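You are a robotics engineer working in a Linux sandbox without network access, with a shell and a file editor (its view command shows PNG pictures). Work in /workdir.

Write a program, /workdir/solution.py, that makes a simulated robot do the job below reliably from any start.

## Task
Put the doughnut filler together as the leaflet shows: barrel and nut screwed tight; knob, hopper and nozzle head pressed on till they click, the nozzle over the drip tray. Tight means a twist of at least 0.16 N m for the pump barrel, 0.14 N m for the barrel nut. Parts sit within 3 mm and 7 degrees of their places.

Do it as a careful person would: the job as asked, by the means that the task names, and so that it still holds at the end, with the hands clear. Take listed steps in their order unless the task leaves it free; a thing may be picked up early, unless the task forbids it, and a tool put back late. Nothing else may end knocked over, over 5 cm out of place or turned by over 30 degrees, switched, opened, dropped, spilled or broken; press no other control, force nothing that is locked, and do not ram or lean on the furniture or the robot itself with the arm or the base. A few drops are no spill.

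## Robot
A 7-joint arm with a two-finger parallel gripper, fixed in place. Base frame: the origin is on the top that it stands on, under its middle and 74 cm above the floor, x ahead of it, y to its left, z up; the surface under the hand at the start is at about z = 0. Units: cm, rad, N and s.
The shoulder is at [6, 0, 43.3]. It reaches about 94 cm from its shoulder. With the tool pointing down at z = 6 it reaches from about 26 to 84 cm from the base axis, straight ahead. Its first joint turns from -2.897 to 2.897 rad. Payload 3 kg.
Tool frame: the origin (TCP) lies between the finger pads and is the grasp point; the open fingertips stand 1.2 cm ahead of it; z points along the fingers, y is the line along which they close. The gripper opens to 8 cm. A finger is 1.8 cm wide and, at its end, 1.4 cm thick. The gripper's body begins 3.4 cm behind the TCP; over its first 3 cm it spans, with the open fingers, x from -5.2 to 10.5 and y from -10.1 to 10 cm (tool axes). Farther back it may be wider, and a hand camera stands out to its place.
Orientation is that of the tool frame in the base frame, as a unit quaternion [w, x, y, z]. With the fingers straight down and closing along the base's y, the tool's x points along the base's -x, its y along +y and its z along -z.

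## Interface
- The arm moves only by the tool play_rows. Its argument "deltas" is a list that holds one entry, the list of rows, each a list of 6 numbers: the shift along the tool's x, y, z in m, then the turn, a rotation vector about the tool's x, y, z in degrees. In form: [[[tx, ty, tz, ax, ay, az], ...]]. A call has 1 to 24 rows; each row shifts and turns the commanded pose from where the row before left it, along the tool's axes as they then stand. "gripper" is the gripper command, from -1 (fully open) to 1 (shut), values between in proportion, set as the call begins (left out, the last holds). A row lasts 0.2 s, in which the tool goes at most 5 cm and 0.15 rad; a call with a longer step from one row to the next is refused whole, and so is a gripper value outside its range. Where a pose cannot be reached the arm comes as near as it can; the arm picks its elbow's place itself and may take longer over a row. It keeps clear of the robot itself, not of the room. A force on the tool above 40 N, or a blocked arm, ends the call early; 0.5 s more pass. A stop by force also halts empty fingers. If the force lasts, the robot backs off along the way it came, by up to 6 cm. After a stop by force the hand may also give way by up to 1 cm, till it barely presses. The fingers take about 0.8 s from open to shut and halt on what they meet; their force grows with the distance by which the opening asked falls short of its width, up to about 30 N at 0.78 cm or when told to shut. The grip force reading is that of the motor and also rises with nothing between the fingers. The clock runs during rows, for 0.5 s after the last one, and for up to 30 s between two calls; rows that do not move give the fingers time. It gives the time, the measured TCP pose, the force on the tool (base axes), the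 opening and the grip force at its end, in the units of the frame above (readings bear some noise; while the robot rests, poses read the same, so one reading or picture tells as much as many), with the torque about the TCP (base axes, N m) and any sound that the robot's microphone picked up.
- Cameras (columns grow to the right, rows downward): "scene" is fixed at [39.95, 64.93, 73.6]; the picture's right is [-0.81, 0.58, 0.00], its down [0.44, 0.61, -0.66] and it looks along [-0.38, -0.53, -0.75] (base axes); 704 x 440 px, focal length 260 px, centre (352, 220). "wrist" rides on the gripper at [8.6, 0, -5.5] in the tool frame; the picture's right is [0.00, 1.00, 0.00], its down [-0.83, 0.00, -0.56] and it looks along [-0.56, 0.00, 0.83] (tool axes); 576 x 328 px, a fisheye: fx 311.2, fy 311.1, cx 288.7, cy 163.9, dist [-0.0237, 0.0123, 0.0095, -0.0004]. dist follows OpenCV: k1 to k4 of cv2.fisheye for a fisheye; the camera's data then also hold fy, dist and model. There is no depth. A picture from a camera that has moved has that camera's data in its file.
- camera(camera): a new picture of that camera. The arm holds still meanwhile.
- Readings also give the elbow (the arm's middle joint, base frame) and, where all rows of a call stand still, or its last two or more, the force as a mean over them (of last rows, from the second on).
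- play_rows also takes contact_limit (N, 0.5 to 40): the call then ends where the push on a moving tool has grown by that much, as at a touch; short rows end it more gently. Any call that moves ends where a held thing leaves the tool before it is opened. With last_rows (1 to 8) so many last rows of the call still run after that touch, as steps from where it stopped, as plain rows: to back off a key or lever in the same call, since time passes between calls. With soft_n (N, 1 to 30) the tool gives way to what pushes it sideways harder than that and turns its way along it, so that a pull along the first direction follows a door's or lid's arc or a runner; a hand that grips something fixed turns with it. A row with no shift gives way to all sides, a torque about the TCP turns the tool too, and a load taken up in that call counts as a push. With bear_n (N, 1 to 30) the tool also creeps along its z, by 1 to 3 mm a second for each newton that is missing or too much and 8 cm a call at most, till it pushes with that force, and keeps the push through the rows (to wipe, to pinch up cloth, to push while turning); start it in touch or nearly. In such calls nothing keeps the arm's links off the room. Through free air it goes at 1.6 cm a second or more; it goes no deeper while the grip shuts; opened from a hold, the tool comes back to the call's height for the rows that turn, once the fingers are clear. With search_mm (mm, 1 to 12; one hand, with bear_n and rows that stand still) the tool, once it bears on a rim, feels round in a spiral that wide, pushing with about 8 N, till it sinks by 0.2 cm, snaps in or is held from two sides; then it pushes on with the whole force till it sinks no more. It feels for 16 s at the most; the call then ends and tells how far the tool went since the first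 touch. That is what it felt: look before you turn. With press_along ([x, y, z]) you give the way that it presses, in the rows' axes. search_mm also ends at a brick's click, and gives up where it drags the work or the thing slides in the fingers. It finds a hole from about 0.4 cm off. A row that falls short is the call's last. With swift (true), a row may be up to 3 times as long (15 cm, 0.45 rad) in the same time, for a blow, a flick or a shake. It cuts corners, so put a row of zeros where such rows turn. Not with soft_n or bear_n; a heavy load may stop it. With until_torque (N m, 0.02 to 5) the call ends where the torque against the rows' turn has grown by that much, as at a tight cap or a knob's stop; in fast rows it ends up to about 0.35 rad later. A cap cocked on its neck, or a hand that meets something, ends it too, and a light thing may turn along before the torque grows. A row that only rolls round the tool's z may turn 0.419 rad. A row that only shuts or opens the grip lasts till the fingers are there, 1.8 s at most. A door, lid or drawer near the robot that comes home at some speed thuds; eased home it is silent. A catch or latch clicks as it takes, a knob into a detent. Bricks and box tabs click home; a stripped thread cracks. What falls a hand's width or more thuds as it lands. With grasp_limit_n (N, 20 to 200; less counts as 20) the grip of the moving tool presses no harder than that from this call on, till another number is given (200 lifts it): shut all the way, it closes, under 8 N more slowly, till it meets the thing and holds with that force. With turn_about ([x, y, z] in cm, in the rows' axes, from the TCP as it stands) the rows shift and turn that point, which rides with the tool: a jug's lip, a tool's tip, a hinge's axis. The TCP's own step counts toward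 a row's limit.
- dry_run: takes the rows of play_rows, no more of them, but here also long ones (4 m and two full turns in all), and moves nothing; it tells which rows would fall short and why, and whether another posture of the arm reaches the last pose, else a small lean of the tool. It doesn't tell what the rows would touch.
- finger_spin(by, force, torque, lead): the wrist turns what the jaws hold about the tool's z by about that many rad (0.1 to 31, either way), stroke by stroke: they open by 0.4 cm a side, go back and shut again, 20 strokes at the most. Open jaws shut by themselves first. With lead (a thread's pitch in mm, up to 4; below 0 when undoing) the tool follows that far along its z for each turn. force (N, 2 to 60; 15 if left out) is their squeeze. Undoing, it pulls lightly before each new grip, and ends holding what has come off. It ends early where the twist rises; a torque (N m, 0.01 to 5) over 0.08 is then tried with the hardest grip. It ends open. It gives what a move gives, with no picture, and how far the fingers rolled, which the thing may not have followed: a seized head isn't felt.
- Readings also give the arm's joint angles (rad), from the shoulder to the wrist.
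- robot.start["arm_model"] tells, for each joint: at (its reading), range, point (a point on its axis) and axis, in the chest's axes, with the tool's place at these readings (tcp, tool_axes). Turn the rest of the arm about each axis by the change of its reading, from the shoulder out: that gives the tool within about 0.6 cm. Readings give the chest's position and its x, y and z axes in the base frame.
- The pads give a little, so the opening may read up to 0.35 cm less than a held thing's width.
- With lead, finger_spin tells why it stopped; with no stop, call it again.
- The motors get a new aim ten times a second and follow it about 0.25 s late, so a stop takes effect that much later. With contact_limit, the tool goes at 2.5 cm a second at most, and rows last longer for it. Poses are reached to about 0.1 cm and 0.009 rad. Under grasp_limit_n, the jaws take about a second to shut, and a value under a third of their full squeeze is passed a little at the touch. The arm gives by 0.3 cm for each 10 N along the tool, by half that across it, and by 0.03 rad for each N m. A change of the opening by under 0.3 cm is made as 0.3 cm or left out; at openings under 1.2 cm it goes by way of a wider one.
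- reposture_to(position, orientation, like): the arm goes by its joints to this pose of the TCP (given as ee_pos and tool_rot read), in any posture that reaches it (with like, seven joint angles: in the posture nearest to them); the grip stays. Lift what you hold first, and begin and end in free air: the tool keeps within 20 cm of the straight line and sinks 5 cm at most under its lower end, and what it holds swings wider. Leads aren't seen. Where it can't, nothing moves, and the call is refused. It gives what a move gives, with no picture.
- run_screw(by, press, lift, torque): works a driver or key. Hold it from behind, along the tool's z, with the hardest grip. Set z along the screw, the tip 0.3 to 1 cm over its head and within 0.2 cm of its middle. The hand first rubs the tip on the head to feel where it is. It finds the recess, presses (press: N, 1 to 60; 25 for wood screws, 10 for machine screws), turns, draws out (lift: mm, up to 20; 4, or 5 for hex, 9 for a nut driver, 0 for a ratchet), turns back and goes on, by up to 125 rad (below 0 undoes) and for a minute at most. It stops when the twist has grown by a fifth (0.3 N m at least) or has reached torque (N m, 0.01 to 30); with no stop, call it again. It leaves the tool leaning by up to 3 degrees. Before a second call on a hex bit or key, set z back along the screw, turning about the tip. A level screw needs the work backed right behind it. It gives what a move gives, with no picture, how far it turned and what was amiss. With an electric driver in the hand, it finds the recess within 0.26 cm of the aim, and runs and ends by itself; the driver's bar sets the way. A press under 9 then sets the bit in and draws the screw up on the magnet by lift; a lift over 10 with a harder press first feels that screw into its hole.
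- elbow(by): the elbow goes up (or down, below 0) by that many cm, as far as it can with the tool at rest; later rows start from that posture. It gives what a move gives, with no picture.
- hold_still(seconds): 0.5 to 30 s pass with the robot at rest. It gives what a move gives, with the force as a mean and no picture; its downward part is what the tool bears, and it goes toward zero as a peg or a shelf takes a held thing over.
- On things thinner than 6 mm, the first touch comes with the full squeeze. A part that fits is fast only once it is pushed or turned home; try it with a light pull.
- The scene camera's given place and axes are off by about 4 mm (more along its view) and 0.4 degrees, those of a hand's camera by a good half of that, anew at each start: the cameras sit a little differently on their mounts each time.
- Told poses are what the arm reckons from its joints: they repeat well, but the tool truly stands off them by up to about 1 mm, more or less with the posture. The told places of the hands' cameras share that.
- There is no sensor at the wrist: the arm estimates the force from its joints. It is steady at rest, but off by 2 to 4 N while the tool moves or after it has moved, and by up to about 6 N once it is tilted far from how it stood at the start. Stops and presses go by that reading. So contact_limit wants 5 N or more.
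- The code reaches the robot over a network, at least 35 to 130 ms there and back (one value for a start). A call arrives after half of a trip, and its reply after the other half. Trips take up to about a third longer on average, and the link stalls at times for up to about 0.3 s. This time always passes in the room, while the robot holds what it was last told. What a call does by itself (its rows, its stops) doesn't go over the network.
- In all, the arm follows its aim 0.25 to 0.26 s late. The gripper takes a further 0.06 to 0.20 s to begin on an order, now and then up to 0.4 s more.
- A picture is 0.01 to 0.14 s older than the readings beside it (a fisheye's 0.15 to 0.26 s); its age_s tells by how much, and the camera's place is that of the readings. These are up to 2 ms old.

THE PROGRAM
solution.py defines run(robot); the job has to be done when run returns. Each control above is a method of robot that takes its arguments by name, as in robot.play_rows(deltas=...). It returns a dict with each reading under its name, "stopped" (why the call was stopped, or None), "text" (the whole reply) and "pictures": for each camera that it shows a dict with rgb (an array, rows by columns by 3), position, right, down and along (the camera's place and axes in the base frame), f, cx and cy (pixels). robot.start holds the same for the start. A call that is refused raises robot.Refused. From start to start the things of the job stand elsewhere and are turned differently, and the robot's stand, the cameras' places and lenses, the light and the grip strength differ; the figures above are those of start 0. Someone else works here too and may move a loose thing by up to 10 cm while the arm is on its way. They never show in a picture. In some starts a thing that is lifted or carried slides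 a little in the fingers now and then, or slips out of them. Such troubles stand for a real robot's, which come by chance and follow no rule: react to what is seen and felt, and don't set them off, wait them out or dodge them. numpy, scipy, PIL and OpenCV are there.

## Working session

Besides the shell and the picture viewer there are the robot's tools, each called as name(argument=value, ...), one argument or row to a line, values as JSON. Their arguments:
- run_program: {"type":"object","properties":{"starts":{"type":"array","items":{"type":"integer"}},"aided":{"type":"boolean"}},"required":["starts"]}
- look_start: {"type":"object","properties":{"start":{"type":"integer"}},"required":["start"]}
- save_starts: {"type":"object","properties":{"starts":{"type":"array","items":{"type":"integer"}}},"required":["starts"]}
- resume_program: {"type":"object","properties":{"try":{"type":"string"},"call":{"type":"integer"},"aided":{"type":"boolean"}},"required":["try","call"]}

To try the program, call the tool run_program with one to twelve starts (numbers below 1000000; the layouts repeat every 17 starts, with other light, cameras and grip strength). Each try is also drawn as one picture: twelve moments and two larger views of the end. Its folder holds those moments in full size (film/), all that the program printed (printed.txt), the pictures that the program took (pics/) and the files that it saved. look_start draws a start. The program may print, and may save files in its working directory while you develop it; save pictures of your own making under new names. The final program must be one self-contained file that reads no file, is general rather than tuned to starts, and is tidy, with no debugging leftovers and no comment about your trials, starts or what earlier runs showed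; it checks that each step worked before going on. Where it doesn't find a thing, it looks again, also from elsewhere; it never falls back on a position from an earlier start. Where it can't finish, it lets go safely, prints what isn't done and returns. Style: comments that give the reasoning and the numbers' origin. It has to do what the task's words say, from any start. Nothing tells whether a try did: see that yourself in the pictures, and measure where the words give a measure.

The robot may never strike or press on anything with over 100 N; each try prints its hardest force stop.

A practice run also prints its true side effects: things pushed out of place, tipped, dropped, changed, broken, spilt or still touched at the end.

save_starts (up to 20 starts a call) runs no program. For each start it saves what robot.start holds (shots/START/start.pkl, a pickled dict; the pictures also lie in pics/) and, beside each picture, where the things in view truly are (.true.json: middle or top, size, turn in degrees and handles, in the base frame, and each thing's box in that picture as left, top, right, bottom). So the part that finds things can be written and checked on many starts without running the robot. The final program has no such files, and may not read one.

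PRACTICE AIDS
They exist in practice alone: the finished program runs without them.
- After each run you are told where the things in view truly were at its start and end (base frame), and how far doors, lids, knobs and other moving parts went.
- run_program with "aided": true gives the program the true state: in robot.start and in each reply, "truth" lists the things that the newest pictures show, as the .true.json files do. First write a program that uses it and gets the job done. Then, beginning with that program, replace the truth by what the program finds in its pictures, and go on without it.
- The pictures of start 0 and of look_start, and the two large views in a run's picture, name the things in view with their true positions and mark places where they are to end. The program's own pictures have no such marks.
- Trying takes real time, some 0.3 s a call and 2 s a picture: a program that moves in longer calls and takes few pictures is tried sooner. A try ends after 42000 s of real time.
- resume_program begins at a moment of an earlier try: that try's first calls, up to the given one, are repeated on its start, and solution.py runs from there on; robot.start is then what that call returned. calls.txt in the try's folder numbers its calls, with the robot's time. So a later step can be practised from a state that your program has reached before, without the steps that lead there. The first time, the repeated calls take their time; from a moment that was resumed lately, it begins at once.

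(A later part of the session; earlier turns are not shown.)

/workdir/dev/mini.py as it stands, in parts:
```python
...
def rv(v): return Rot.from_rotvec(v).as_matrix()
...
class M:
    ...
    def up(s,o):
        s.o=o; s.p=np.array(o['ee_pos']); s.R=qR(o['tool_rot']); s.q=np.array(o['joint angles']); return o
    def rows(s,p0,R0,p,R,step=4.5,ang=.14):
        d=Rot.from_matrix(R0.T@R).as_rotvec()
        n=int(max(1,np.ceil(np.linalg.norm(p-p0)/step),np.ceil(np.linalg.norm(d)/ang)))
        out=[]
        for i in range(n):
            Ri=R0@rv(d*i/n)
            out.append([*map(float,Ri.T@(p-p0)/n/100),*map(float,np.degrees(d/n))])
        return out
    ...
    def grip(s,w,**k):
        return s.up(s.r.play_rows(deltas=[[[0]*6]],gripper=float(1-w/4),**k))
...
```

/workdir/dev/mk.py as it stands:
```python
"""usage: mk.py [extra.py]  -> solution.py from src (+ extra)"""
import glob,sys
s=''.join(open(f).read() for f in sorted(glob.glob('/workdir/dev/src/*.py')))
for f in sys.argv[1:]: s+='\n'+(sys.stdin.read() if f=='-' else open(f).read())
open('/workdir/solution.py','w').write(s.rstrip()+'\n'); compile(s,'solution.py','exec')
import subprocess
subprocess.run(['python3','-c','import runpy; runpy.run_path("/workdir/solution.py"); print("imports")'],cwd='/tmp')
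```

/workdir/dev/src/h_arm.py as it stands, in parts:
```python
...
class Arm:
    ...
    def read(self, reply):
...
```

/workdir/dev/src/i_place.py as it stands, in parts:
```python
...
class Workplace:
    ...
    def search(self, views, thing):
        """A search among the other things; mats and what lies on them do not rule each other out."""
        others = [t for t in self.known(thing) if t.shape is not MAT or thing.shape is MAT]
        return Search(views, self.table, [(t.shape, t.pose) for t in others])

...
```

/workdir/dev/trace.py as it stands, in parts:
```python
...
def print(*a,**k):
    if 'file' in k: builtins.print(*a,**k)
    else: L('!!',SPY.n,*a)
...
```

run_program(
  starts=[301,302,303,304,305,306,307,308,309,310,311,312],
)

```text
start 301: the program ran to its end; ended at 1269 s after 650 calls; force stops 0; side effects: none; picture: runs/053_start301/film.png
truly, at the start (base frame, cm): filler base middle [28.2, 17.7, 3.7], turned -44.0 degrees; valve middle [22.9, 35.6, 0.8], turned -124.0 degrees; seal ring middle [12.4, 30.8, 1.0], turned 136.0 degrees; valve middle [29.5, -19.8, 1.8], turned -84.0 degrees; seal ring middle [-9.2, 37.8, 1.0], turned 159.0 degrees; hopper lid middle [68.1, -6.0, 2.1], turned -149.0 degrees; spring middle [43.0, 5.2, 3.1], turned 45.0 degrees; piston middle [33.5, -16.3, 1.1], turned -166.0 degrees; dose ring middle [52.5, 11.7, 1.1], turned -172.0 degrees; hopper middle [3.0, 50.5, 6.0], turned 166.0 degrees; nozzle head middle [16.6, 46.1, 2.2], turned 106.0 degrees; pump barrel middle [20.2, -9.2, 2.0], turned 158.0 degrees; barrel nut middle [60.9, -21.8, 0.8], turned -123.0 degrees; pump knob middle [31.4, 38.3, 1.5], turned 153.0 degrees; leaflet middle [67.4, 19.4, 13.3], turned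 -45.0 degrees; drying mat middle [3.7, 35.6, 0.3], turned -36.0 degrees
truly, at the end (base frame, cm): filler base middle [28.2, 17.7, 3.7], turned -44.0 degrees; seal ring middle [24.3, 26.4, 5.7], turned 76.0 degrees; seal ring middle [37.7, 13.5, 5.7], turned 114.0 degrees; hopper lid middle [24.3, 26.4, 18.1], turned -112.0 degrees; spring middle [32.2, 19.0, 9.0], turned 75.0 degrees; piston middle [32.0, 19.1, 16.0], turned 46.0 degrees; dose ring middle [31.9, 19.0, 14.9], turned 10.0 degrees; hopper middle [24.3, 26.4, 11.6], turned 94.0 degrees; nozzle head middle [35.7, 11.4, 8.4], turned -45.0 degrees; pump barrel middle [31.9, 19.0, 9.5], turned 39.0 degrees; barrel nut middle [31.9, 19.0, 13.5], turned -122.0 degrees; pump knob middle [32.0, 19.1, 21.0], turned 138.0 degrees; drying mat middle [3.7, 35.6, 0.3], turned -36.0 degrees
piston: it stuck 2.3 cm too high
The filler is put together.

start 302: the program ran to its end; ended at 1170 s after 595 calls; force stops 0; side effects: none; picture: runs/053_start302/film.png
truly, at the start (base frame, cm): filler base middle [49.0, -3.3, 3.7], turned -144.0 degrees; valve middle [41.4, 8.4, 1.8], turned 160.0 degrees; seal ring middle [76.7, -2.9, 0.5], turned -22.0 degrees; valve middle [32.2, -13.6, 2.3], turned 159.0 degrees; seal ring middle [59.5, 38.5, 1.0], turned -119.0 degrees; hopper lid middle [25.9, -30.9, 2.2], turned -132.0 degrees; spring middle [15.0, -39.8, 2.6], turned 149.0 degrees; piston middle [21.4, 8.4, 4.5], turned -117.0 degrees; dose ring middle [24.7, -19.9, 1.1], turned 67.0 degrees; hopper middle [84.2, 34.7, 3.9], turned -147.0 degrees; nozzle head middle [66.4, 19.0, 2.8], turned -11.0 degrees; pump barrel middle [15.8, -25.9, 2.5], turned -101.0 degrees; barrel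 nut middle [3.2, -31.2, 0.8], turned -7.0 degrees; pump knob middle [70.2, 3.6, 1.5], turned -139.0 degrees; leaflet middle [44.9, -39.8, 13.3], turned -136.0 degrees; drying mat middle [24.8, -22.5, 0.3], turned -132.0 degrees
truly, at the end (base frame, cm): filler base middle [49.0, -3.3, 3.7], turned -144.0 degrees; seal ring middle [43.1, -11.9, 5.7], turned -122.0 degrees; seal ring middle [58.3, -1.0, 5.7], turned -24.0 degrees; hopper lid middle [58.1, -1.1, 18.1], turned -142.0 degrees; spring middle [49.5, -7.3, 9.0], turned -53.0 degrees; piston middle [49.6, -7.2, 16.0], turned -170.0 degrees; dose ring middle [49.6, -7.2, 14.9], turned 15.0 degrees; hopper middle [58.2, -1.0, 11.6], turned 20.0 degrees; nozzle head middle [41.5, -9.6, 8.4], turned -146.0 degrees; pump barrel middle [49.6, -7.2, 9.5], turned -21.0 degrees; barrel nut middle [49.6, -7.2, 13.5], turned 59.0 degrees; pump knob middle [49.6, -7.2, 21.0], turned 121.0 degrees; drying mat middle [63.9, 26.8, 0.3], turned -119.0 degrees
The filler is put together.

start 303: the program ran to its end; ended at 1341 s after 670 calls; force stops 0; side effects: none; picture: runs/053_start303/film.png
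truly, at the start (base frame, cm): filler base middle [21.9, 23.3, 3.7], turned -45.0 degrees; valve middle [16.7, 8.0, 1.8], turned -57.0 degrees; seal ring middle [-9.9, 60.1, 0.5], turned -128.0 degrees; valve middle [41.3, 23.9, 1.8], turned 45.0 degrees; seal ring middle [-19.7, 44.9, 0.5], turned -168.0 degrees; hopper lid middle [39.9, 9.8, 2.2], turned 164.0 degrees; spring middle [21.3, 40.5, 2.6], turned 124.0 degrees; piston middle [47.6, -17.8, 4.5], turned 64.0 degrees; dose ring middle [35.5, -1.0, 1.1], turned -46.0 degrees; hopper middle [7.8, 59.0, 6.0], turned -64.0 degrees; nozzle head middle [34.2, 30.2, 2.3], turned 66.0 degrees; pump barrel middle [18.1, -9.8, 2.0], turned 59.0 degrees; barrel nut middle [46.5, -1.0, 1.3], turned -49.0 degrees; pump knob middle [35.7, 42.3, 1.5], turned 165.0 degrees; drying mat middle [2.5, 46.3, 0.3], turned -45.0 degrees
truly, at the end (base frame, cm): filler base middle [21.9, 23.3, 3.7], turned -45.0 degrees; seal ring middle [18.3, 32.1, 5.7], turned -112.0 degrees; seal ring middle [31.4, 18.8, 5.7], turned -137.0 degrees; hopper lid middle [18.2, 32.0, 18.1], turned -122.0 degrees; piston middle [25.7, 24.5, 16.0], turned 3.0 degrees; dose ring middle [25.7, 24.5, 15.4], turned -16.0 degrees; hopper middle [18.2, 32.0, 11.6], turned -124.0 degrees; nozzle head middle [29.4, 16.8, 8.4], turned -44.0 degrees; pump barrel middle [25.7, 24.5, 9.5], turned -77.0 degrees; barrel nut middle [25.7, 24.5, 14.0], turned 95.0 degrees; pump knob middle [25.7, 24.5, 21.0], turned 105.0 degrees; drying mat middle [2.5, 46.3, 0.3], turned -45.0 degrees; leaflet middle [60.4, 26.3, 13.3], turned -45.0 degrees
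piston: it slipped out of the fingers
piston: it stuck 2.4 cm too high
dose ring: it is not seen in its place
The filler is put together.

start 304: the program ran to its end; ended at 1528 s after 799 calls; force stops 0; side effects: none; picture: runs/053_start304/film.png
truly, at the start (base frame, cm): filler base middle [33.9, 7.5, 3.7], turned -43.0 degrees; valve middle [25.6, 25.3, 2.3], turned -53.0 degrees; seal ring middle [1.1, 46.6, 0.5], turned -126.0 degrees; valve middle [50.4, 18.8, 1.8], turned 3.0 degrees; seal ring middle [8.6, 37.6, 1.0], turned -41.0 degrees; hopper lid middle [67.5, -9.5, 2.2], turned -45.0 degrees; spring middle [54.5, 6.5, 1.2], turned -135.0 degrees; piston middle [42.8, 16.7, 4.5], turned -124.0 degrees; dose ring middle [46.3, -34.9, 0.6], turned -69.0 degrees; hopper middle [22.9, 44.5, 6.0], turned -81.0 degrees; nozzle head middle [45.5, 26.5, 2.3], turned 132.0 degrees; pump barrel middle [45.9, -9.5, 2.5], turned -5.0 degrees; barrel nut middle [76.3, -19.8, 0.8], turned 180.0 degrees; pump knob middle [17.0, 28.3, 2.0], turned -45.0 degrees; drying mat middle [16.6, 32.2, 0.3], turned -45.0 degrees
truly, at the end (base frame, cm): filler base middle [33.9, 7.5, 3.7], turned -43.0 degrees; seal ring middle [43.6, 3.4, 5.7], turned -140.0 degrees; seal ring middle [29.9, 16.1, 5.7], turned -113.0 degrees; hopper lid middle [29.9, 16.1, 18.1], turned 17.0 degrees; spring middle [37.6, 8.8, 9.0], turned 18.0 degrees; piston middle [37.7, 8.9, 16.0], turned -123.0 degrees; dose ring middle [37.7, 8.9, 14.9], turned -6.0 degrees; hopper middle [29.9, 16.1, 11.6], turned 178.0 degrees; nozzle head middle [41.5, 1.4, 8.4], turned -44.0 degrees; pump barrel middle [37.6, 8.9, 9.5], turned 19.0 degrees; barrel nut middle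 [37.6, 8.9, 13.5], turned 106.0 degrees; pump knob middle [37.7, 8.9, 21.0], turned -133.0 degrees; drying mat middle [16.6, 32.2, 0.3], turned -45.0 degrees
nozzle head: it is no longer where it was seen
The filler is put together.

start 305: the program ran to its end; ended at 1287 s after 649 calls; force stops 0; side effects: none; picture: runs/053_start305/film.png
truly, at the start (base frame, cm): filler base middle [34.2, 9.5, 3.7], turned -49.0 degrees; valve middle [39.2, 35.6, 1.8], turned 42.0 degrees; seal ring middle [9.9, 25.5, 1.0], turned -45.0 degrees; valve middle [42.8, -4.7, 0.8], turned 39.0 degrees; seal ring middle [-4.7, 24.9, 0.5], turned 149.0 degrees; hopper lid middle [73.2, -18.4, 2.0], turned -25.0 degrees; spring middle [56.4, 6.6, 2.6], turned -173.0 degrees; piston middle [47.2, -33.8, 4.5], turned -100.0 degrees; dose ring middle [40.2, -16.7, 0.6], turned -128.0 degrees; hopper middle [5.4, 46.1, 3.9], turned 93.0 degrees; nozzle head middle [28.0, 46.4, 2.2], turned 125.0 degrees; pump barrel middle [51.6, -9.0, 2.5], turned 48.0 degrees; barrel nut middle [63.3, -8.9, 1.3], turned -66.0 degrees; pump knob middle [25.2, -3.8, 1.5], turned -88.0 degrees; drying mat middle [59.7, -9.6, 0.3], turned -51.0 degrees; leaflet middle [74.5, 12.3, 13.3], turned -45.0 degrees
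truly, at the end (base frame, cm): filler base middle [34.3, 9.5, 3.7], turned -49.0 degrees; seal ring middle [31.0, 18.4, 5.7], turned -93.0 degrees; seal ring middle [43.5, 4.5, 5.7], turned 102.0 degrees; hopper lid middle [31.0, 18.5, 18.1], turned -105.0 degrees; spring middle [38.1, 10.4, 9.0], turned 167.0 degrees; piston middle [38.1, 10.4, 16.0], turned -45.0 degrees; dose ring middle [38.1, 10.4, 14.9], turned -87.0 degrees; hopper middle [31.1, 18.4, 11.6], turned 27.0 degrees; nozzle head middle [41.2, 2.5, 8.4], turned -48.0 degrees; pump barrel middle [38.1, 10.4, 9.5], turned 42.0 degrees; barrel nut middle [38.1, 10.4, 13.5], turned -63.0 degrees; pump knob middle [38.1, 10.4, 21.0], turned -91.0 degrees; drying mat middle [16.6, 32.2, 0.3], turned -45.0 degrees
spring: it slipped out of the fingers
hopper: it slipped out of the fingers
The filler is put together.

start 306: the program ran to its end; ended at 1323 s after 641 calls; force stops 0; side effects: none; picture: runs/053_start306/film.png
truly, at the start (base frame, cm): filler base middle [29.6, 12.7, 3.7], turned -89.0 degrees; valve middle [44.1, 26.5, 1.8], turned -100.0 degrees; seal ring middle [35.6, 40.0, 1.0], turned 20.0 degrees; valve middle [43.8, 0.7, 1.8], turned 179.0 degrees; seal ring middle [19.8, 51.6, 1.0], turned -80.0 degrees; hopper lid middle [33.6, -19.9, 2.2], turned -157.0 degrees; spring middle [16.1, -27.4, 2.6], turned 137.0 degrees; piston middle [23.7, -26.2, 5.0], turned 27.0 degrees; dose ring middle [16.4, 9.0, 0.6], turned -38.0 degrees; hopper middle [34.2, 56.0, 6.0], turned -93.0 degrees; nozzle head middle [43.1, 14.7, 2.3], turned 166.0 degrees; pump barrel middle [46.7, -9.8, 2.4], turned -22.0 degrees; barrel nut middle [32.3, -37.9, 0.8],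 turned -85.0 degrees; pump knob middle [50.6, 17.0, 1.5], turned -158.0 degrees; leaflet middle [61.4, -14.0, 13.3], turned -90.0 degrees; drying mat middle [30.5, 45.3, 0.3], turned -80.0 degrees
truly, at the end (base frame, cm): filler base middle [29.6, 12.7, 3.7], turned -89.0 degrees; seal ring middle [33.1, 21.5, 5.7], turned 126.0 degrees; seal ring middle [33.3, 3.0, 5.7], turned 131.0 degrees; hopper lid middle [33.1, 21.5, 18.1], turned -92.0 degrees; spring middle [33.3, 11.0, 9.0], turned -102.0 degrees; piston middle [33.2, 10.9, 16.0], turned 102.0 degrees; dose ring middle [33.2, 11.0, 14.9], turned -145.0 degrees; hopper middle [33.0, 21.5, 11.6], turned -32.0 degrees; nozzle head middle [30.4, 2.9, 8.4], turned -90.0 degrees; pump barrel middle [33.2, 10.9, 9.5], turned -75.0 degrees; barrel nut middle [33.2, 10.9, 13.5], turned -42.0 degrees; pump knob middle [33.2, 10.9, 21.0], turned 157.0 degrees; drying mat middle [30.5, 45.3, 0.3], turned -80.0 degrees
dose ring: it slipped out of the fingers
The filler is put together.

start 307: the program ran to its end; ended at 1250 s after 673 calls; force stops 1, the hardest at 52 N; side effects: none; picture: runs/053_start307/film.png
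truly, at the start (base frame, cm): filler base middle [37.2, 9.3, 3.7], turned -42.0 degrees; valve middle [37.8, -9.3, 1.8], turned -63.0 degrees; seal ring middle [11.0, 47.9, 1.0], turned -73.0 degrees; valve middle [68.2, -14.4, 2.3], turned -46.0 degrees; seal ring middle [3.4, 34.6, 1.0], turned -42.0 degrees; hopper lid middle [63.7, -22.6, 2.2], turned -116.0 degrees; spring middle [49.4, 17.8, 2.6], turned -30.0 degrees; piston middle [60.2, -6.7, 5.0], turned -25.0 degrees; dose ring middle [45.9, -7.3, 1.1], turned 141.0 degrees; hopper middle [22.2, 40.9, 6.0], turned 137.0 degrees; nozzle head middle [32.8, 38.9, 2.8], turned 133.0 degrees; pump barrel middle [40.5, -34.5, 2.0], turned -39.0 degrees; barrel nut middle [49.2, -17.7, 1.2], turned 120.0 degrees; pump knob middle [20.5, 1.5, 1.5], turned -142.0 degrees; drying mat middle [15.7, 36.3, 0.3], turned -42.0 degrees
truly, at the end (base frame, cm): filler base middle [37.2, 9.3, 3.7], turned -42.0 degrees; seal ring middle [46.9, 5.3, 5.7], turned -144.0 degrees; seal ring middle [33.1, 17.9, 5.7], turned -102.0 degrees; hopper lid middle [33.0, 17.7, 18.1], turned -98.0 degrees; spring middle [41.0, 10.6, 9.0], turned -175.0 degrees; piston middle [40.9, 10.7, 16.0], turned -69.0 degrees; dose ring middle [40.9, 10.7, 14.9], turned 158.0 degrees; hopper middle [33.0, 17.8, 11.6], turned 111.0 degrees; nozzle head middle [44.9, 3.2, 8.4], turned -42.0 degrees; pump barrel middle [40.9, 10.7, 9.5], turned 93.0 degrees; barrel nut middle [40.9, 10.7, 13.5], turned 107.0 degrees; pump knob middle [40.9, 10.7, 21.0], turned 27.0 degrees; drying mat middle [15.7, 36.3, 0.3], turned -42.0 degrees
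The filler is put together.

start 308: the program ran to its end; ended at 1490 s after 739 calls; force stops 0; side effects: none; picture: runs/053_start308/film.png
truly, at the start (base frame, cm): filler base middle [37.0, 2.6, 3.7], turned -38.0 degrees; valve middle [43.4, 28.6, 1.8], turned -175.0 degrees; seal ring middle [24.1, 21.0, 1.0], turned 142.0 degrees; valve middle [43.0, -24.1, 2.3], turned 74.0 degrees; seal ring middle [30.3, 25.2, 1.0], turned -141.0 degrees; hopper lid middle [65.6, -30.4, 2.2], turned 74.0 degrees; spring middle [22.9, -11.4, 2.6], turned -10.0 degrees; piston middle [32.6, -17.2, 4.5], turned -104.0 degrees; dose ring middle [58.6, -21.4, 1.1], turned -83.0 degrees; hopper middle [21.9, 35.3, 6.0], turned 56.0 degrees; nozzle head middle [-5.8, 29.8, 2.3], turned -161.0 degrees; pump barrel middle [44.1, 15.3, 2.0], turned -58.0 degrees; barrel nut middle [54.1, -11.5, 1.3], turned -16.0 degrees; pump knob middle [11.3, 29.7, 2.0], turned 66.0 degrees; drying mat middle [58.2, -20.9, 0.3], turned -30.0 degrees; leaflet middle [73.5, 3.7, 13.3], turned -44.0 degrees
truly, at the end (base frame, cm): filler base middle [37.0, 2.6, 3.7], turned -38.0 degrees; seal ring middle [32.2, 10.7, 5.7], turned 179.0 degrees; seal ring middle [47.0, -0.6, 5.7], turned 31.0 degrees; hopper lid middle [32.2, 10.6, 18.1], turned -68.0 degrees; piston middle [40.6, 4.2, 16.0], turned -82.0 degrees; dose ring middle [40.6, 4.2, 14.9], turned -44.0 degrees; hopper middle [32.1, 10.7, 11.6], turned -24.0 degrees; nozzle head middle [45.1, -2.9, 8.4], turned -38.0 degrees; pump barrel middle [40.5, 4.2, 9.5], turned -112.0 degrees; barrel nut middle [40.5, 4.2, 13.5], turned -9.0 degrees; pump knob middle [40.6, 4.2, 21.0], turned -167.0 degrees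; drying mat middle [16.2, 24.2, 0.3], turned -45.0 degrees
The filler is put together.

start 309: the program ran to its end; ended at 1043 s after 535 calls; force stops 0; side effects: none; picture: runs/053_start309/film.png
truly, at the start (base frame, cm): filler base middle [38.2, 3.6, 3.7], turned -54.0 degrees; valve middle [42.0, 18.7, 1.8], turned -143.0 degrees; seal ring middle [8.4, 38.8, 0.8], turned 121.0 degrees; valve middle [72.2, -25.8, 1.8], turned 176.0 degrees; seal ring middle [39.2, 33.1, 0.5], turned 56.0 degrees; hopper lid middle [76.8, -16.5, 2.2], turned -154.0 degrees; spring middle [47.9, 21.0, 2.6], turned -156.0 degrees; piston middle [29.7, -13.7, 4.5], turned 114.0 degrees; dose ring middle [52.9, -24.0, 1.0], turned -67.0 degrees; hopper middle [50.5, 36.5, 5.5], turned -36.0 degrees; nozzle head middle [21.1, 34.7, 2.8], turned -146.0 degrees; pump barrel middle [62.2, -16.5, 2.5], turned 40.0 degrees; barrel nut middle [54.2, -13.0, 1.3], turned -21.0 degrees; pump knob middle [24.1, 46.8, 1.5], turned 36.0 degrees; drying mat middle [62.6, -13.8, 0.3], turned -45.0 degrees; leaflet middle [79.4, 6.4, 13.3], turned -46.0 degrees
truly, at the end (base frame, cm): filler base middle [38.2, 3.6, 3.7], turned -54.0 degrees; seal ring middle [46.8, -2.3, 5.7], turned -85.0 degrees; seal ring middle [36.0, 12.8, 5.7], turned -115.0 degrees; hopper lid middle [36.0, 12.7, 18.1], turned -73.0 degrees; spring middle [42.0, 4.3, 9.0], turned 92.0 degrees; piston middle [42.1, 4.2, 16.0], turned 164.0 degrees; dose ring middle [42.2, 4.1, 14.9], turned -81.0 degrees; hopper middle [35.9, 12.7, 11.6], turned -179.0 degrees; nozzle head middle [44.5, -3.9, 8.4], turned -55.0 degrees; pump barrel middle [42.1, 4.1, 9.5], turned -114.0 degrees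; barrel nut middle [42.1, 4.1, 13.5], turned -1.0 degrees; pump knob middle [42.1, 4.2, 21.0], turned -19.0 degrees; drying mat middle [16.6, 27.7, 0.3], turned -53.0 degrees
The filler is put together.

start 310: the program ran to its end; ended at 1157 s after 581 calls; force stops 0; side effects: none; picture: runs/053_start310/film.png
truly, at the start (base frame, cm): filler base middle [34.0, 9.1, 3.7], turned -41.0 degrees; valve middle [13.7, 51.7, 0.8], turned 46.0 degrees; seal ring middle [9.9, 25.5, 1.0], turned -45.0 degrees; valve middle [58.6, -4.6, 2.3], turned -163.0 degrees; seal ring middle [-2.9, 38.6, 0.5], turned 132.0 degrees; hopper lid middle [73.3, -12.4, 2.2], turned -156.0 degrees; spring middle [50.6, 16.9, 2.6], turned 22.0 degrees; piston middle [64.4, -7.4, 5.0], turned -162.0 degrees; dose ring middle [28.8, -17.7, 0.6], turned 10.0 degrees; hopper middle [25.2, 37.3, 6.0], turned -51.0 degrees; nozzle head middle [40.4, 23.5, 2.3], turned 59.0 degrees; pump barrel middle [54.7, 0.2, 2.5], turned 32.0 degrees; barrel nut middle [34.9, -26.3, 0.8], turned -86.0 degrees; pump knob middle [17.0, 43.3, 2.0], turned -170.0 degrees; drying mat middle [59.0, -10.3, 0.3], turned -45.0 degrees
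truly, at the end (base frame, cm): filler base middle [34.0, 9.1, 3.7], turned -41.0 degrees; seal ring middle [29.8, 17.5, 5.7], turned -116.0 degrees; seal ring middle [43.8, 5.3, 5.7], turned 108.0 degrees; hopper lid middle [29.7, 17.6, 18.1], turned 43.0 degrees; spring middle [37.7, 10.7, 9.0], turned -139.0 degrees; piston middle [37.7, 10.5, 16.0], turned -144.0 degrees; dose ring middle [37.7, 10.5, 14.9], turned 73.0 degrees; hopper middle [29.7, 17.5, 11.6], turned -108.0 degrees; nozzle head middle [41.9, 3.1, 8.4], turned -40.0 degrees; pump barrel middle [37.7, 10.5, 9.5], turned -15.0 degrees; barrel nut middle [37.7, 10.5, 13.5], turned -25.0 degrees; pump knob middle [37.7, 10.5, 21.0], turned 119.0 degrees; drying mat middle [16.6, 32.2, 0.3], turned -45.0 degrees
The filler is put together.

start 311: the program ran to its end; ended at 1188 s after 615 calls; force stops 1, the hardest at 40 N; side effects: none; picture: runs/053_start311/film.png
truly, at the start (base frame, cm): filler base middle [32.1, 19.5, 3.7], turned -86.0 degrees; valve middle [37.2, 49.1, 2.3], turned -150.0 degrees; seal ring middle [32.0, 39.0, 1.0], turned 60.0 degrees; valve middle [30.3, -18.2, 2.3], turned -47.0 degrees; seal ring middle [52.0, 47.8, 0.5], turned 132.0 degrees; hopper lid middle [41.7, -10.4, 2.2], turned -176.0 degrees; spring middle [22.2, -26.6, 2.6], turned -128.0 degrees; piston middle [28.4, 0.6, 5.0], turned 131.0 degrees; dose ring middle [17.5, 14.2, 0.6], turned 148.0 degrees; hopper middle [37.1, 59.7, 6.0], turned 109.0 degrees; nozzle head middle [51.6, 37.2, 2.3], turned -81.0 degrees; pump barrel middle [26.9, -8.7, 2.5], turned 33.0 degrees; barrel nut middle [44.3, -20.9, 1.3], turned -126.0 degrees; pump knob middle [48.8, 29.2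, 1.5], turned 128.0 degrees; leaflet middle [60.2, -0.4, 13.3], turned -93.0 degrees; drying mat middle [34.5, -9.0, 0.3], turned -90.0 degrees
truly, at the end (base frame, cm): filler base middle [32.1, 19.4, 3.7], turned -87.0 degrees; seal ring middle [36.2, 9.8, 5.7], turned 18.0 degrees; seal ring middle [35.1, 28.5, 5.7], turned 90.0 degrees; hopper lid middle [35.1, 28.5, 18.1], turned 112.0 degrees; dose ring middle [35.8, 17.8, 14.9], turned -12.0 degrees; hopper middle [35.1, 28.4, 11.6], turned -8.0 degrees; nozzle head middle [33.4, 9.6, 8.4], turned -85.0 degrees; pump barrel middle [35.7, 17.8, 9.5], turned 170.0 degrees; barrel nut middle [35.7, 17.8, 13.5], turned 22.0 degrees; pump knob middle [35.8, 17.8, 21.0], turned 101.0 degrees; drying mat middle [26.3, 48.3, 0.3], turned -87.0 degrees; leaflet middle [60.2, -0.4, 13.3], turned -93.0 degrees; drying mat middle [34.5, -9.0, 0.3], turned -90.0 degrees
nozzle head: it is no longer where it was seen
The filler is put together.

start 312: the program ran to its end; ended at 1648 s after 858 calls; force stops 0; side effects: none; picture: runs/053_start312/film.png
truly, at the start (base frame, cm): filler base middle [43.8, -3.5, 3.7], turned 140.0 degrees; valve middle [47.8, 14.5, 1.8], turned -116.0 degrees; seal ring middle [17.0, 11.3, 1.0], turned -45.0 degrees; valve middle [71.5, -9.7, 0.8], turned -51.0 degrees; seal ring middle [6.3, 28.4, 0.5], turned -62.0 degrees; hopper lid middle [79.7, -29.7, 2.2], turned 101.0 degrees; spring middle [56.6, -49.0, 2.6], turned -159.0 degrees; piston middle [38.4, -16.3, 4.5], turned -35.0 degrees; dose ring middle [65.7, -34.6, 1.1], turned 149.0 degrees; hopper middle [35.0, 32.4, 3.8], turned -82.0 degrees; nozzle head middle [32.3, 16.8, 2.8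], turned -55.0 degrees; pump barrel middle [64.4, -9.7, 2.0], turned 123.0 degrees; barrel nut middle [41.9, -25.1, 0.8], turned -81.0 degrees; pump knob middle [33.0, -11.9, 1.5], turned -40.0 degrees; drying mat middle [68.5, -28.3, 0.3], turned -45.0 degrees
truly, at the end (base frame, cm): filler base middle [43.8, -3.4, 3.7], turned 140.0 degrees; seal ring middle [34.0, 0.3, 5.7], turned 169.0 degrees; seal ring middle [48.3, -11.8, 5.7], turned -101.0 degrees; hopper lid middle [48.2, -11.7, 18.1], turned -92.0 degrees; spring middle [40.2, -4.8, 9.0], turned -125.0 degrees; piston middle [40.1, -4.9, 16.0], turned 48.0 degrees; dose ring middle [40.1, -4.9, 14.9], turned -15.0 degrees; hopper middle [48.2, -11.8, 11.6], turned 159.0 degrees; nozzle head middle [35.8, 2.4, 8.4], turned 140.0 degrees; pump barrel middle [40.1, -5.0, 9.5], turned 39.0 degrees; barrel nut middle [40.1, -5.0, 13.5], turned -46.0 degrees; pump knob middle [40.1, -4.9, 21.0], turned 69.0 degrees; drying mat middle [68.8, -29.0, 0.3], turned -46.0 degrees; leaflet middle [84.8, -6.2, 13.3], turned -46.0 degrees
valve: the fingers shut to 2.4 cm, not 1.6 cm
seal ring: the arm did not get through: stopped in row 1: the held thing left the tool; the commanded pose is now the measured one
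seal ring: it is no longer in the fingers
seal ring: it is not seen in its place
seal ring: the arm did not get through: stopped in row 4: the held thing left the tool; the commanded pose is now the measured one
hopper: it stuck 0.9 cm too high
hopper lid: it slipped out of the fingers
hopper lid: there is no clear way for the arm
The filler is put together.
```

```bash
cd /workdir && awk '{k=$4; if(k==p) n++; else {if(p=="play_rows"&&n>9) print s"-"s+n-1, n, t; p=k; n=1; s=$1; t=$2}}' runs/053_start303/calls.txt; python3 dev/mk.py dev/dbg.py dev/trace.py
```

```text
457-466 10 957.6
imports
```

run_program(
  starts=[303,301],
  aided=true,
)

```text
start 303: the program ran to its end; ended at 1243 s after 636 calls; force stops 0; side effects: none; picture: runs/054_start303/film.png
truly, at the start (base frame, cm): filler base middle [21.9, 23.3, 3.7], turned -45.0 degrees; valve middle [16.7, 8.0, 1.8], turned -57.0 degrees; seal ring middle [-9.9, 60.1, 0.5], turned -128.0 degrees; valve middle [41.3, 23.9, 1.8], turned 45.0 degrees; seal ring middle [-19.7, 44.9, 0.5], turned -168.0 degrees; hopper lid middle [39.9, 9.8, 2.2], turned 164.0 degrees; spring middle [21.3, 40.5, 2.6], turned 124.0 degrees; piston middle [47.6, -17.8, 4.5], turned 64.0 degrees; dose ring middle [35.5, -1.0, 1.1], turned -46.0 degrees; hopper middle [7.8, 59.0, 6.0], turned -64.0 degrees; nozzle head middle [34.2, 30.2, 2.3], turned 66.0 degrees; pump barrel middle [18.1, -9.8, 2.0], turned 59.0 degrees; barrel nut middle [46.5, -1.0, 1.3], turned -49.0 degrees; pump knob middle [35.7, 42.3, 1.5], turned 165.0 degrees; drying mat middle [2.5, 46.3, 0.3], turned -45.0 degrees
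truly, at the end (base frame, cm): filler base middle [21.9, 23.3, 3.7], turned -45.0 degrees; seal ring middle [18.1, 32.0, 5.7], turned 97.0 degrees; seal ring middle [31.4, 18.9, 5.7], turned -137.0 degrees; hopper lid middle [18.2, 32.0, 18.1], turned -121.0 degrees; piston middle [25.7, 24.6, 16.0], turned 154.0 degrees; dose ring middle [25.7, 24.6, 14.9], turned 0.0 degrees; hopper middle [18.2, 32.0, 11.6], turned -124.0 degrees; nozzle head middle [29.4, 16.8, 8.4], turned -44.0 degrees; pump barrel middle [25.7, 24.5, 9.5], turned -96.0 degrees; barrel nut middle [25.7, 24.5, 13.5], turned -16.0 degrees; pump knob middle [25.7, 24.6, 21.0], turned 105.0 degrees; drying mat middle [2.5, 46.3, 0.3], turned -45.0 degrees; leaflet middle [60.4, 26.3, 13.3], turned -45.0 degrees

start 301: the program ran to its end; ended at 1279 s after 663 calls; force stops 0; side effects: none; picture: runs/054_start301/film.png
truly, at the start (base frame, cm): filler base middle [28.2, 17.7, 3.7], turned -44.0 degrees; valve middle [22.9, 35.6, 0.8], turned -124.0 degrees; seal ring middle [12.4, 30.8, 1.0], turned 136.0 degrees; valve middle [29.5, -19.8, 1.8], turned -84.0 degrees; seal ring middle [-9.2, 37.8, 1.0], turned 159.0 degrees; hopper lid middle [68.1, -6.0, 2.1], turned -149.0 degrees; spring middle [43.0, 5.2, 3.1], turned 45.0 degrees; piston middle [33.5, -16.3, 1.1], turned -166.0 degrees; dose ring middle [52.5, 11.7, 1.1], turned -172.0 degrees; hopper middle [3.0, 50.5, 6.0], turned 166.0 degrees; nozzle head middle [16.6, 46.1, 2.2], turned 106.0 degrees; pump barrel middle [20.2, -9.2, 2.0], turned 158.0 degrees; barrel nut middle [60.9, -21.8, 0.8], turned -123.0 degrees; pump knob middle [31.4, 38.3, 1.5], turned 153.0 degrees; leaflet middle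 [67.4, 19.4, 13.3], turned -45.0 degrees; drying mat middle [3.7, 35.6, 0.3], turned -36.0 degrees
truly, at the end (base frame, cm): filler base middle [28.2, 17.8, 3.7], turned -44.0 degrees; seal ring middle [24.3, 26.5, 5.7], turned 75.0 degrees; seal ring middle [37.8, 13.5, 5.7], turned 115.0 degrees; hopper lid middle [24.3, 26.4, 18.1], turned -114.0 degrees; spring middle [32.0, 19.1, 9.0], turned 74.0 degrees; piston middle [32.0, 19.0, 16.0], turned 15.0 degrees; dose ring middle [32.0, 19.0, 14.9], turned 15.0 degrees; hopper middle [24.3, 26.4, 11.6], turned -74.0 degrees; nozzle head middle [35.7, 11.4, 8.4], turned -44.0 degrees; pump barrel middle [31.9, 19.0, 9.5], turned 23.0 degrees; barrel nut middle [31.9, 19.0, 13.5], turned -110.0 degrees; pump knob middle [32.0, 19.0, 21.0], turned 123.0 degrees; drying mat middle [3.7, 35.6, 0.3], turned -36.0 degrees
```

```bash
cd /workdir && ./sm 054; sed -n 456,467p runs/053_start303/calls.txt | tr '\n' ';'; (cat dev/mini.py; cat <<'E'

def run(robot):
    m=M(robot)
    def pr(): o=m.o; print(o['ee_pos'],o['contact_force'],o['moment'],o['width'],o['stopped'])
    pr(); m.up(robot.hold_still(seconds=1)); pr(); m.grip(6.2); pr(); m.up(robot.hold_still(seconds=1)); pr()
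    o=robot.camera(camera='wrist'); print([(t['centre'],t['tilt']) for t in o['truth'] if 'nut' in t['name']])
E
) > solution.py
```

```text
054_start301: feel 320 [31.01,18.62,14.97] [-1.07,-0.63,-0.01]|feel 322 [30.5,17.77,14.69] [-0.44,-0.87,-0.28]|!! 323 piston: it stuck 2.1 cm too high|!! 659 The filler is put together.|END 13 659 1279.3|
054_start303: feel 72 [18.04,31.94,8.93] [-0.17,-0.11,0.03]|feel 127 [31.35,19.07,9.04] [-0.03,0.19,0.01]|!! 634 The filler is put together.|END 13 634 1243.2|
456 955.8 s reposture_to;457 957.6 s play_rows;458 959.4 s play_rows;459 964.6 s play_rows;460 965.6 s play_rows;461 971.0 s play_rows;462 972.5 s play_rows;463 977.7 s play_rows;464 978.9 s play_rows;465 984.4 s play_rows;466 985.4 s play_rows;467 987.8 s reposture_to;
```

resume_program(
  try="053_start303",
  call=463,
  aided=true,
)

```text
start 303: the program ran to its end; ended at 980 s after 4 calls; force stops 0; side effects: none; picture: runs/055_start303/film.png
truly, at the start (base frame, cm): filler base middle [21.9, 23.3, 3.7], turned -45.0 degrees; valve middle [16.7, 8.0, 1.8], turned -57.0 degrees; seal ring middle [-9.9, 60.1, 0.5], turned -128.0 degrees; valve middle [41.3, 23.9, 1.8], turned 45.0 degrees; seal ring middle [-19.7, 44.9, 0.5], turned -168.0 degrees; hopper lid middle [39.9, 9.8, 2.2], turned 164.0 degrees; spring middle [21.3, 40.5, 2.6], turned 124.0 degrees; piston middle [47.6, -17.8, 4.5], turned 64.0 degrees; dose ring middle [35.5, -1.0, 1.1], turned -46.0 degrees; hopper middle [7.8, 59.0, 6.0], turned -64.0 degrees; nozzle head middle [34.2, 30.2, 2.3], turned 66.0 degrees; pump barrel middle [18.1, -9.8, 2.0], turned 59.0 degrees; barrel nut middle [46.5, -1.0, 1.3], turned -49.0 degrees; pump knob middle [35.7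, 42.3, 1.5], turned 165.0 degrees; drying mat middle [2.5, 46.3, 0.3], turned -45.0 degrees
truly, at the end (base frame, cm): filler base middle [21.9, 23.3, 3.7], turned -45.0 degrees; valve middle [31.4, 18.8, 7.0], turned 32.0 degrees; seal ring middle [18.3, 32.1, 5.7], turned -112.0 degrees; valve middle [18.3, 32.1, 7.0], turned -136.0 degrees; seal ring middle [31.4, 18.8, 5.7], turned -137.0 degrees; hopper lid middle [39.9, 9.8, 2.2], turned 164.0 degrees; piston middle [25.7, 24.5, 16.0], turned 3.0 degrees; dose ring middle [35.5, -1.0, 1.1], turned -46.0 degrees; hopper middle [7.8, 59.0, 6.0], turned -64.0 degrees; nozzle head middle [34.2, 30.2, 2.3], turned 66.0 degrees; pump barrel middle [25.7, 24.5, 9.5], turned -77.0 degrees; barrel nut middle [25.7, 24.5, 14.0], turned 93.0 degrees; pump knob middle [35.7, 42.3, 1.5], turned 165.0 degrees; drying mat middle [44.9, 3.9, 0.3], turned -45.0 degrees; leaflet middle [60.4, 26.3, 13.3], turned -45.0 degrees; drying mat middle [2.5, 46.3, 0.3], turned -45.0 degrees
[25.84, 24.57, 14.01] [-3.1, -3.2, -1.0] [-0.02, -0.19, 0.01] 4.95 None
[25.84, 24.56, 14.02] [-3.3, -2.9, -1.1] [-0.07, -0.22, 0.03] 4.95 None
[25.95, 24.64, 14.14] [-1.3, -0.2, -2.1] [0.05, -0.06, -0.08] 6.16 None
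[25.94, 24.63, 14.13] [-1.3, -0.2, -2.2] [0.03, -0.05, -0.08] 6.16 None
[([25.7, 24.5, 14.0], 0)]
```

```bash
cd /workdir && (cat dev/mini.py; cat <<'E'

def run(robot):
    m=M(robot); c=np.array([49.6,-7.25,14]); p,R=m.p,m.R; out=[]
    def yaw():
        for cam in ('wrist','scene'):
            o=[t['yaw'] for t in robot.camera(camera=cam)['truth'] if 'nut' in t['name']]
            if o: return o[0]
    out.append((m.o['moment'][2],yaw()))
    for i in range(13):
        T=rv([0,0,-.05]); p1,R1=c+T@(p-c),T@R
        m.up(robot.play_rows(deltas=[m.rows(p,R,p1,R1)])); p,R=p1,R1
        out.append((m.o['moment'][2],yaw()))
    print(out,m.o.get('heard')); m.grip(6.2); print(m.o['moment'][2],yaw())
E
) > solution.py
```

```text
(no output)
```

resume_program(
  try="050_start200",
  call=394,
  aided=true,
)

```text
start 200: the program ran to its end; ended at 790 s after 29 calls; force stops 0; side effects: none; picture: runs/056_start200/film.png
truly, at the start (base frame, cm): filler base middle [49.0, -3.3, 3.7], turned -144.0 degrees; valve middle [41.4, 8.4, 1.8], turned 160.0 degrees; seal ring middle [76.7, -2.9, 0.5], turned -22.0 degrees; valve middle [32.2, -13.6, 2.3], turned 159.0 degrees; seal ring middle [59.5, 38.4, 1.0], turned -119.0 degrees; hopper lid middle [25.9, -30.9, 2.2], turned -132.0 degrees; spring middle [15.0, -39.8, 2.6], turned 149.0 degrees; piston middle [21.4, 8.4, 4.5], turned -117.0 degrees; dose ring middle [24.7, -19.9, 1.1], turned 67.0 degrees; hopper middle [84.2, 34.7, 3.9], turned -147.0 degrees; nozzle head middle [66.4, 18.9, 2.8], turned -11.0 degrees; pump barrel middle [15.8, -25.9, 2.5], turned -101.0 degrees; barrel nut middle [3.2, -31.2, 0.8], turned -7.0 degrees; pump knob middle [70.2, 3.5, 1.5], turned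 -139.0 degrees; leaflet middle [44.9, -39.8, 13.3], turned -136.0 degrees; drying mat middle [24.8, -22.5, 0.3], turned -132.0 degrees
truly, at the end (base frame, cm): filler base middle [49.0, -3.4, 3.7], turned -144.0 degrees; valve middle [58.1, -1.1, 7.0], turned -44.0 degrees; seal ring middle [43.1, -12.0, 5.7], turned 179.0 degrees; valve middle [43.1, -11.9, 7.0], turned 164.0 degrees; seal ring middle [58.2, -1.1, 5.7], turned 52.0 degrees; hopper lid middle [25.9, -30.9, 2.2], turned -132.0 degrees; spring middle [49.6, -7.2, 9.0], turned -25.0 degrees; piston middle [49.6, -7.3, 16.0], turned 114.0 degrees; dose ring middle [24.7, -19.9, 1.1], turned 67.0 degrees; hopper middle [84.2, 34.7, 3.9], turned -147.0 degrees; nozzle head middle [66.4, 18.9, 2.8], turned -11.0 degrees; pump barrel middle [49.6, -7.2, 9.5], turned -95.0 degrees; barrel nut middle [49.6, -7.2, 13.5], turned 61.0 degrees; pump knob middle [70.2, 3.5, 1.5], turned -139.0 degrees; drying mat middle [24.8, -22.5, 0.3], turned -132.0 degrees; leaflet middle [44.9, -39.8, 13.3], turned -136.0 degrees
[(0.52, 74.0), (0.34, 71.0), (0.28, 69.0), (0.38, 67.0), (0.43, 66.0), (0.41, 63.0), (0.46, 60.0), (0.86, 60.0), (0.85, 60.0), (0.58, 60.0), (0.64, 60.0), (0.5, 60.0), (0.67, 60.0), (0.59, 60.0)] None
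0.29 61.0
```

```bash
cd /workdir && cat > dev/tnut2.py <<'E'
import re,glob,sys,numpy as np
np.set_printoptions(precision=2,suppress=True,linewidth=200)
for d in sorted(sum([glob.glob(f'/workdir/runs/{p}*') for p in sys.argv[1:]],[])):
    try: lg=open(d+'/log.txt').read(); a=int(re.findall(r'stroke (\d+)',lg)[-1]); b=int(re.findall(r'== (\d+) dose',lg)[0])
    except Exception: continue
    R=[(float(re.search(r'Mz(\S+)',l)[1]),float(re.search(r' w([\d.]+)/',l)[1]),'gripper' in l) for l in open(d+'/all.txt') if l[0].isdigit() and a+2<int(l.split()[0])<=b and 'play_r' in l]
    op=np.array([m for m,w,g in R if w>6]); sh=np.array([m for m,w,g in R if w<5.5 and not g])-op.mean()
    w=np.convolve(sh,np.ones(8)/8,'valid')
    print(d[-12:].replace('_start',' '),'open %.2f sd %.2f n%d'%(op.mean(),op.std(),len(sh)),'early %.2f last %.2f'%(w[:-9].max() if len(w)>9 else 0,w[-1]),(sh[-7:]*10).round().astype(int))
E
python3 dev/tnut2.py 039 042 045 050 054
```

```text
039 102 open -0.01 sd 0.09 n36 early 0.15 last 0.19 [1 1 1 1 2 4 5]
039 103 open -0.02 sd 0.07 n35 early 0.15 last 0.24 [2 2 2 3 2 3 4]
039 105 open -0.25 sd 0.11 n42 early 0.13 last 0.15 [0 3 1 1 3 1 2]
039 107 open 0.04 sd 0.18 n38 early -0.05 last 0.15 [1 1 0 1 1 3 5]
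039 113 open 0.08 sd 0.12 n40 early 0.06 last 0.27 [2 3 3 2 2 4 5]
039 116 open -0.20 sd 0.19 n40 early 0.13 last 0.39 [3 4 4 5 3 4 5]
/039 38 open -0.13 sd 0.15 n35 early 0.26 last 0.11 [0 1 1 0 1 1 4]
042 104 open 0.00 sd 0.15 n39 early 0.24 last 0.21 [ 2 -1  1  3  4  3  5]
042 108 open -0.14 sd 0.17 n40 early 0.23 last 0.15 [1 0 1 1 1 2 5]
042 114 open -0.16 sd 0.10 n37 early 0.15 last 0.16 [3 0 1 1 1 2 3]
042 115 open 0.10 sd 0.20 n40 early 0.28 last 0.12 [-1  2  1  1  2  0  5]
042 117 open 0.08 sd 0.12 n38 early 0.14 last 0.37 [2 5 4 3 3 3 7]
042 118 open 0.08 sd 0.32 n70 early 0.52 last 0.27 [4 4 3 3 3 2 0]
042 134 open 0.06 sd 0.10 n35 early 0.11 last 0.05 [ 1  3 -1 -1 -1  0  3]
045 106 open 0.11 sd 0.11 n38 early 0.01 last 0.23 [2 1 2 2 2 2 7]
045 109 open 0.14 sd 0.17 n37 early -0.02 last 0.12 [ 1 -1  2 -1  1  3  5]
045 110 open 0.09 sd 0.09 n38 early -0.02 last 0.09 [0 0 1 1 1 1 3]
045 111 open 0.05 sd 0.11 n38 early 0.23 last 0.25 [1 2 2 2 3 2 5]
045 112 open -0.03 sd 0.17 n39 early -0.02 last 0.13 [1 0 0 1 0 3 5]
045 123 open 0.02 sd 0.11 n40 early 0.07 last 0.23 [1 2 3 1 2 2 7]
045 129 open 0.16 sd 0.22 n40 early -0.10 last -0.00 [-1  0 -1  0 -1  0  2]
045 131 open 0.08 sd 0.10 n45 early 0.18 last 0.26 [2 3 2 3 4 2 4]
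050 200 open 0.09 sd 0.09 n30 early 0.12 last 0.17 [0 0 1 1 2 2 4]
050 206 open 0.08 sd 0.11 n36 early -0.02 last 0.13 [0 1 1 1 0 2 5]
054 301 open 0.30 sd 0.10 n39 early 0.04 last 0.29 [3 2 2 4 3 1 5]
054 303 open 0.14 sd 0.13 n41 early 0.02 last 0.20 [2 2 2 3 2 4 1]
```

```bash
cd /workdir && for n in 'pump barrel' 'barrel nut' 'dose ring'; do grep -h "sight.*$n" runs/0{39,42,45,50,54}*/log.txt | awk '{print $6}' | sort -n | tr '\n' ' '; echo; done; grep -h 'finger' runs/0{45,50,54}*/all.txt | sed -E 's/.* Mz/Mz/; s/ q \[.*//' | cut -c1-190 | head -4;  grep -h 'finger' runs/0{39,42,45,50,54}*/all.txt | sed -E "s/ q \[.*//" | grep -oE "[0-9.]+\}? *$" | tr '\n' ' '; ./lf 054_start301 '/== .*piston/,/== .*nut/p' | grep -v shows
```

```text
0.45 0.47 0.48 0.48 0.49 0.50 0.50 0.50 0.51 0.51 0.52 0.52 0.52 0.53 0.53 0.54 0.55 0.56 0.56 0.56 0.56 0.56 0.57 0.58 0.58 0.60 0.62 0.62 
0.56 0.64 0.65 0.66 0.66 0.66 0.67 0.67 0.68 0.68 0.68 0.68 0.69 0.69 0.69 0.70 0.70 0.70 0.71 0.72 0.72 0.72 0.73 0.73 0.75 0.80 
-0.07 -0.03 -0.03 -0.03 0.02 0.03 0.04 0.04 0.04 0.05 0.06 0.08 0.08 0.08 0.08 0.09 0.09 0.10 0.10 0.11 0.12 0.14 0.15 0.16 0.19 0.20 
Mz-0.08 w5.8/0 the twist at the wrist rose to the torque asked for {'fingers rolled': 18.954, 'strokes': 9}
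Mz-0.01 w5.76/0  {'fingers rolled': 18.326, 'strokes': 7}
Mz0.16 w5.74/0 the twist at the wrist rose to the torque asked for {'fingers rolled': 0.646, 'strokes': 2}
Mz0.04 w5.66/0 the twist at the wrist rose to the torque asked for {'fingers rolled': 18.745, 'strokes': 9}
9} 9} 9} 6} 3} 6} 4} 9} 9} 9} 7} 4} 9} 8} 8} 8} 9} 9} 7} 2} 9} 7} 2} 9} 7} 2} 8} 9} 6} 3} 8} 8} 7} 2} 9} 8} == 296 piston 600.2
 insp 302 97 piston 0.68 [33.42 -16.16 1.07] err[-0.08 0.14 -0.03] tilt97/98
 pick 312 lean70 cost 6.1 2.6 0.0 w2.7 to [31.95 18.98 11.5]
 hand 101 err[-0.02 -0.07 -0.1] tilt0/1
 feel 320 [31.01, 18.62, 14.97] [-1.07, -0.63, -0.01]
 feel 322 [30.5, 17.77, 14.69] [-0.44, -0.87, -0.28]
!! 323 piston: it stuck 2.1 cm too high
 hand 102 err[-0.12 -0.06 -0.06] tilt98/98
 rel 329 [43.53 -4.03 2.16] [-0.9, 0.5, -0.8] 
 insp 346 108 knob 0.49 [31.29 38.31 1.45] err[-0.11 0.01 -0.05] tilt0/0
 insp 352 111 knob 0.16 [35.98 -4.03 -0.32] err[4.58 -42.33 -1.82] tilt15/0
== 352 piston 734.5
 insp 358 114 piston 0.69 [48.06 -3.59 1.66] err[-0.04 0.01 0.06] tilt97/98
 pick 368 lean70 cost 4.7 1.0 0.0 w1.07 to [48. -4. 0.5]
 hand 118 err[0.09 0.03 -0.04] tilt0/1
 rel 372 [48.01 -4. 0.52] [0.4, 0.7, -1.6] 
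 insp 381 121 piston 0.70 [47.97 -3.93 5.] err[-0.03 0.07 -0.] tilt0/0
 pick 390 lean20 cost 0.9 0.0 0.0 w1.19 to [31.95 18.98 11.5]
 hand 125 err[-0.07 -0.03 -0.05] tilt0/0
 rel 395 [31.92 18.93 11.5] [-0.9, -0.2, 0.0] 
 sight 127 piston 0.91 0.02 err[0.05 -0.02 0.] tilt0/0
== 402 barrel nut 820.0
```

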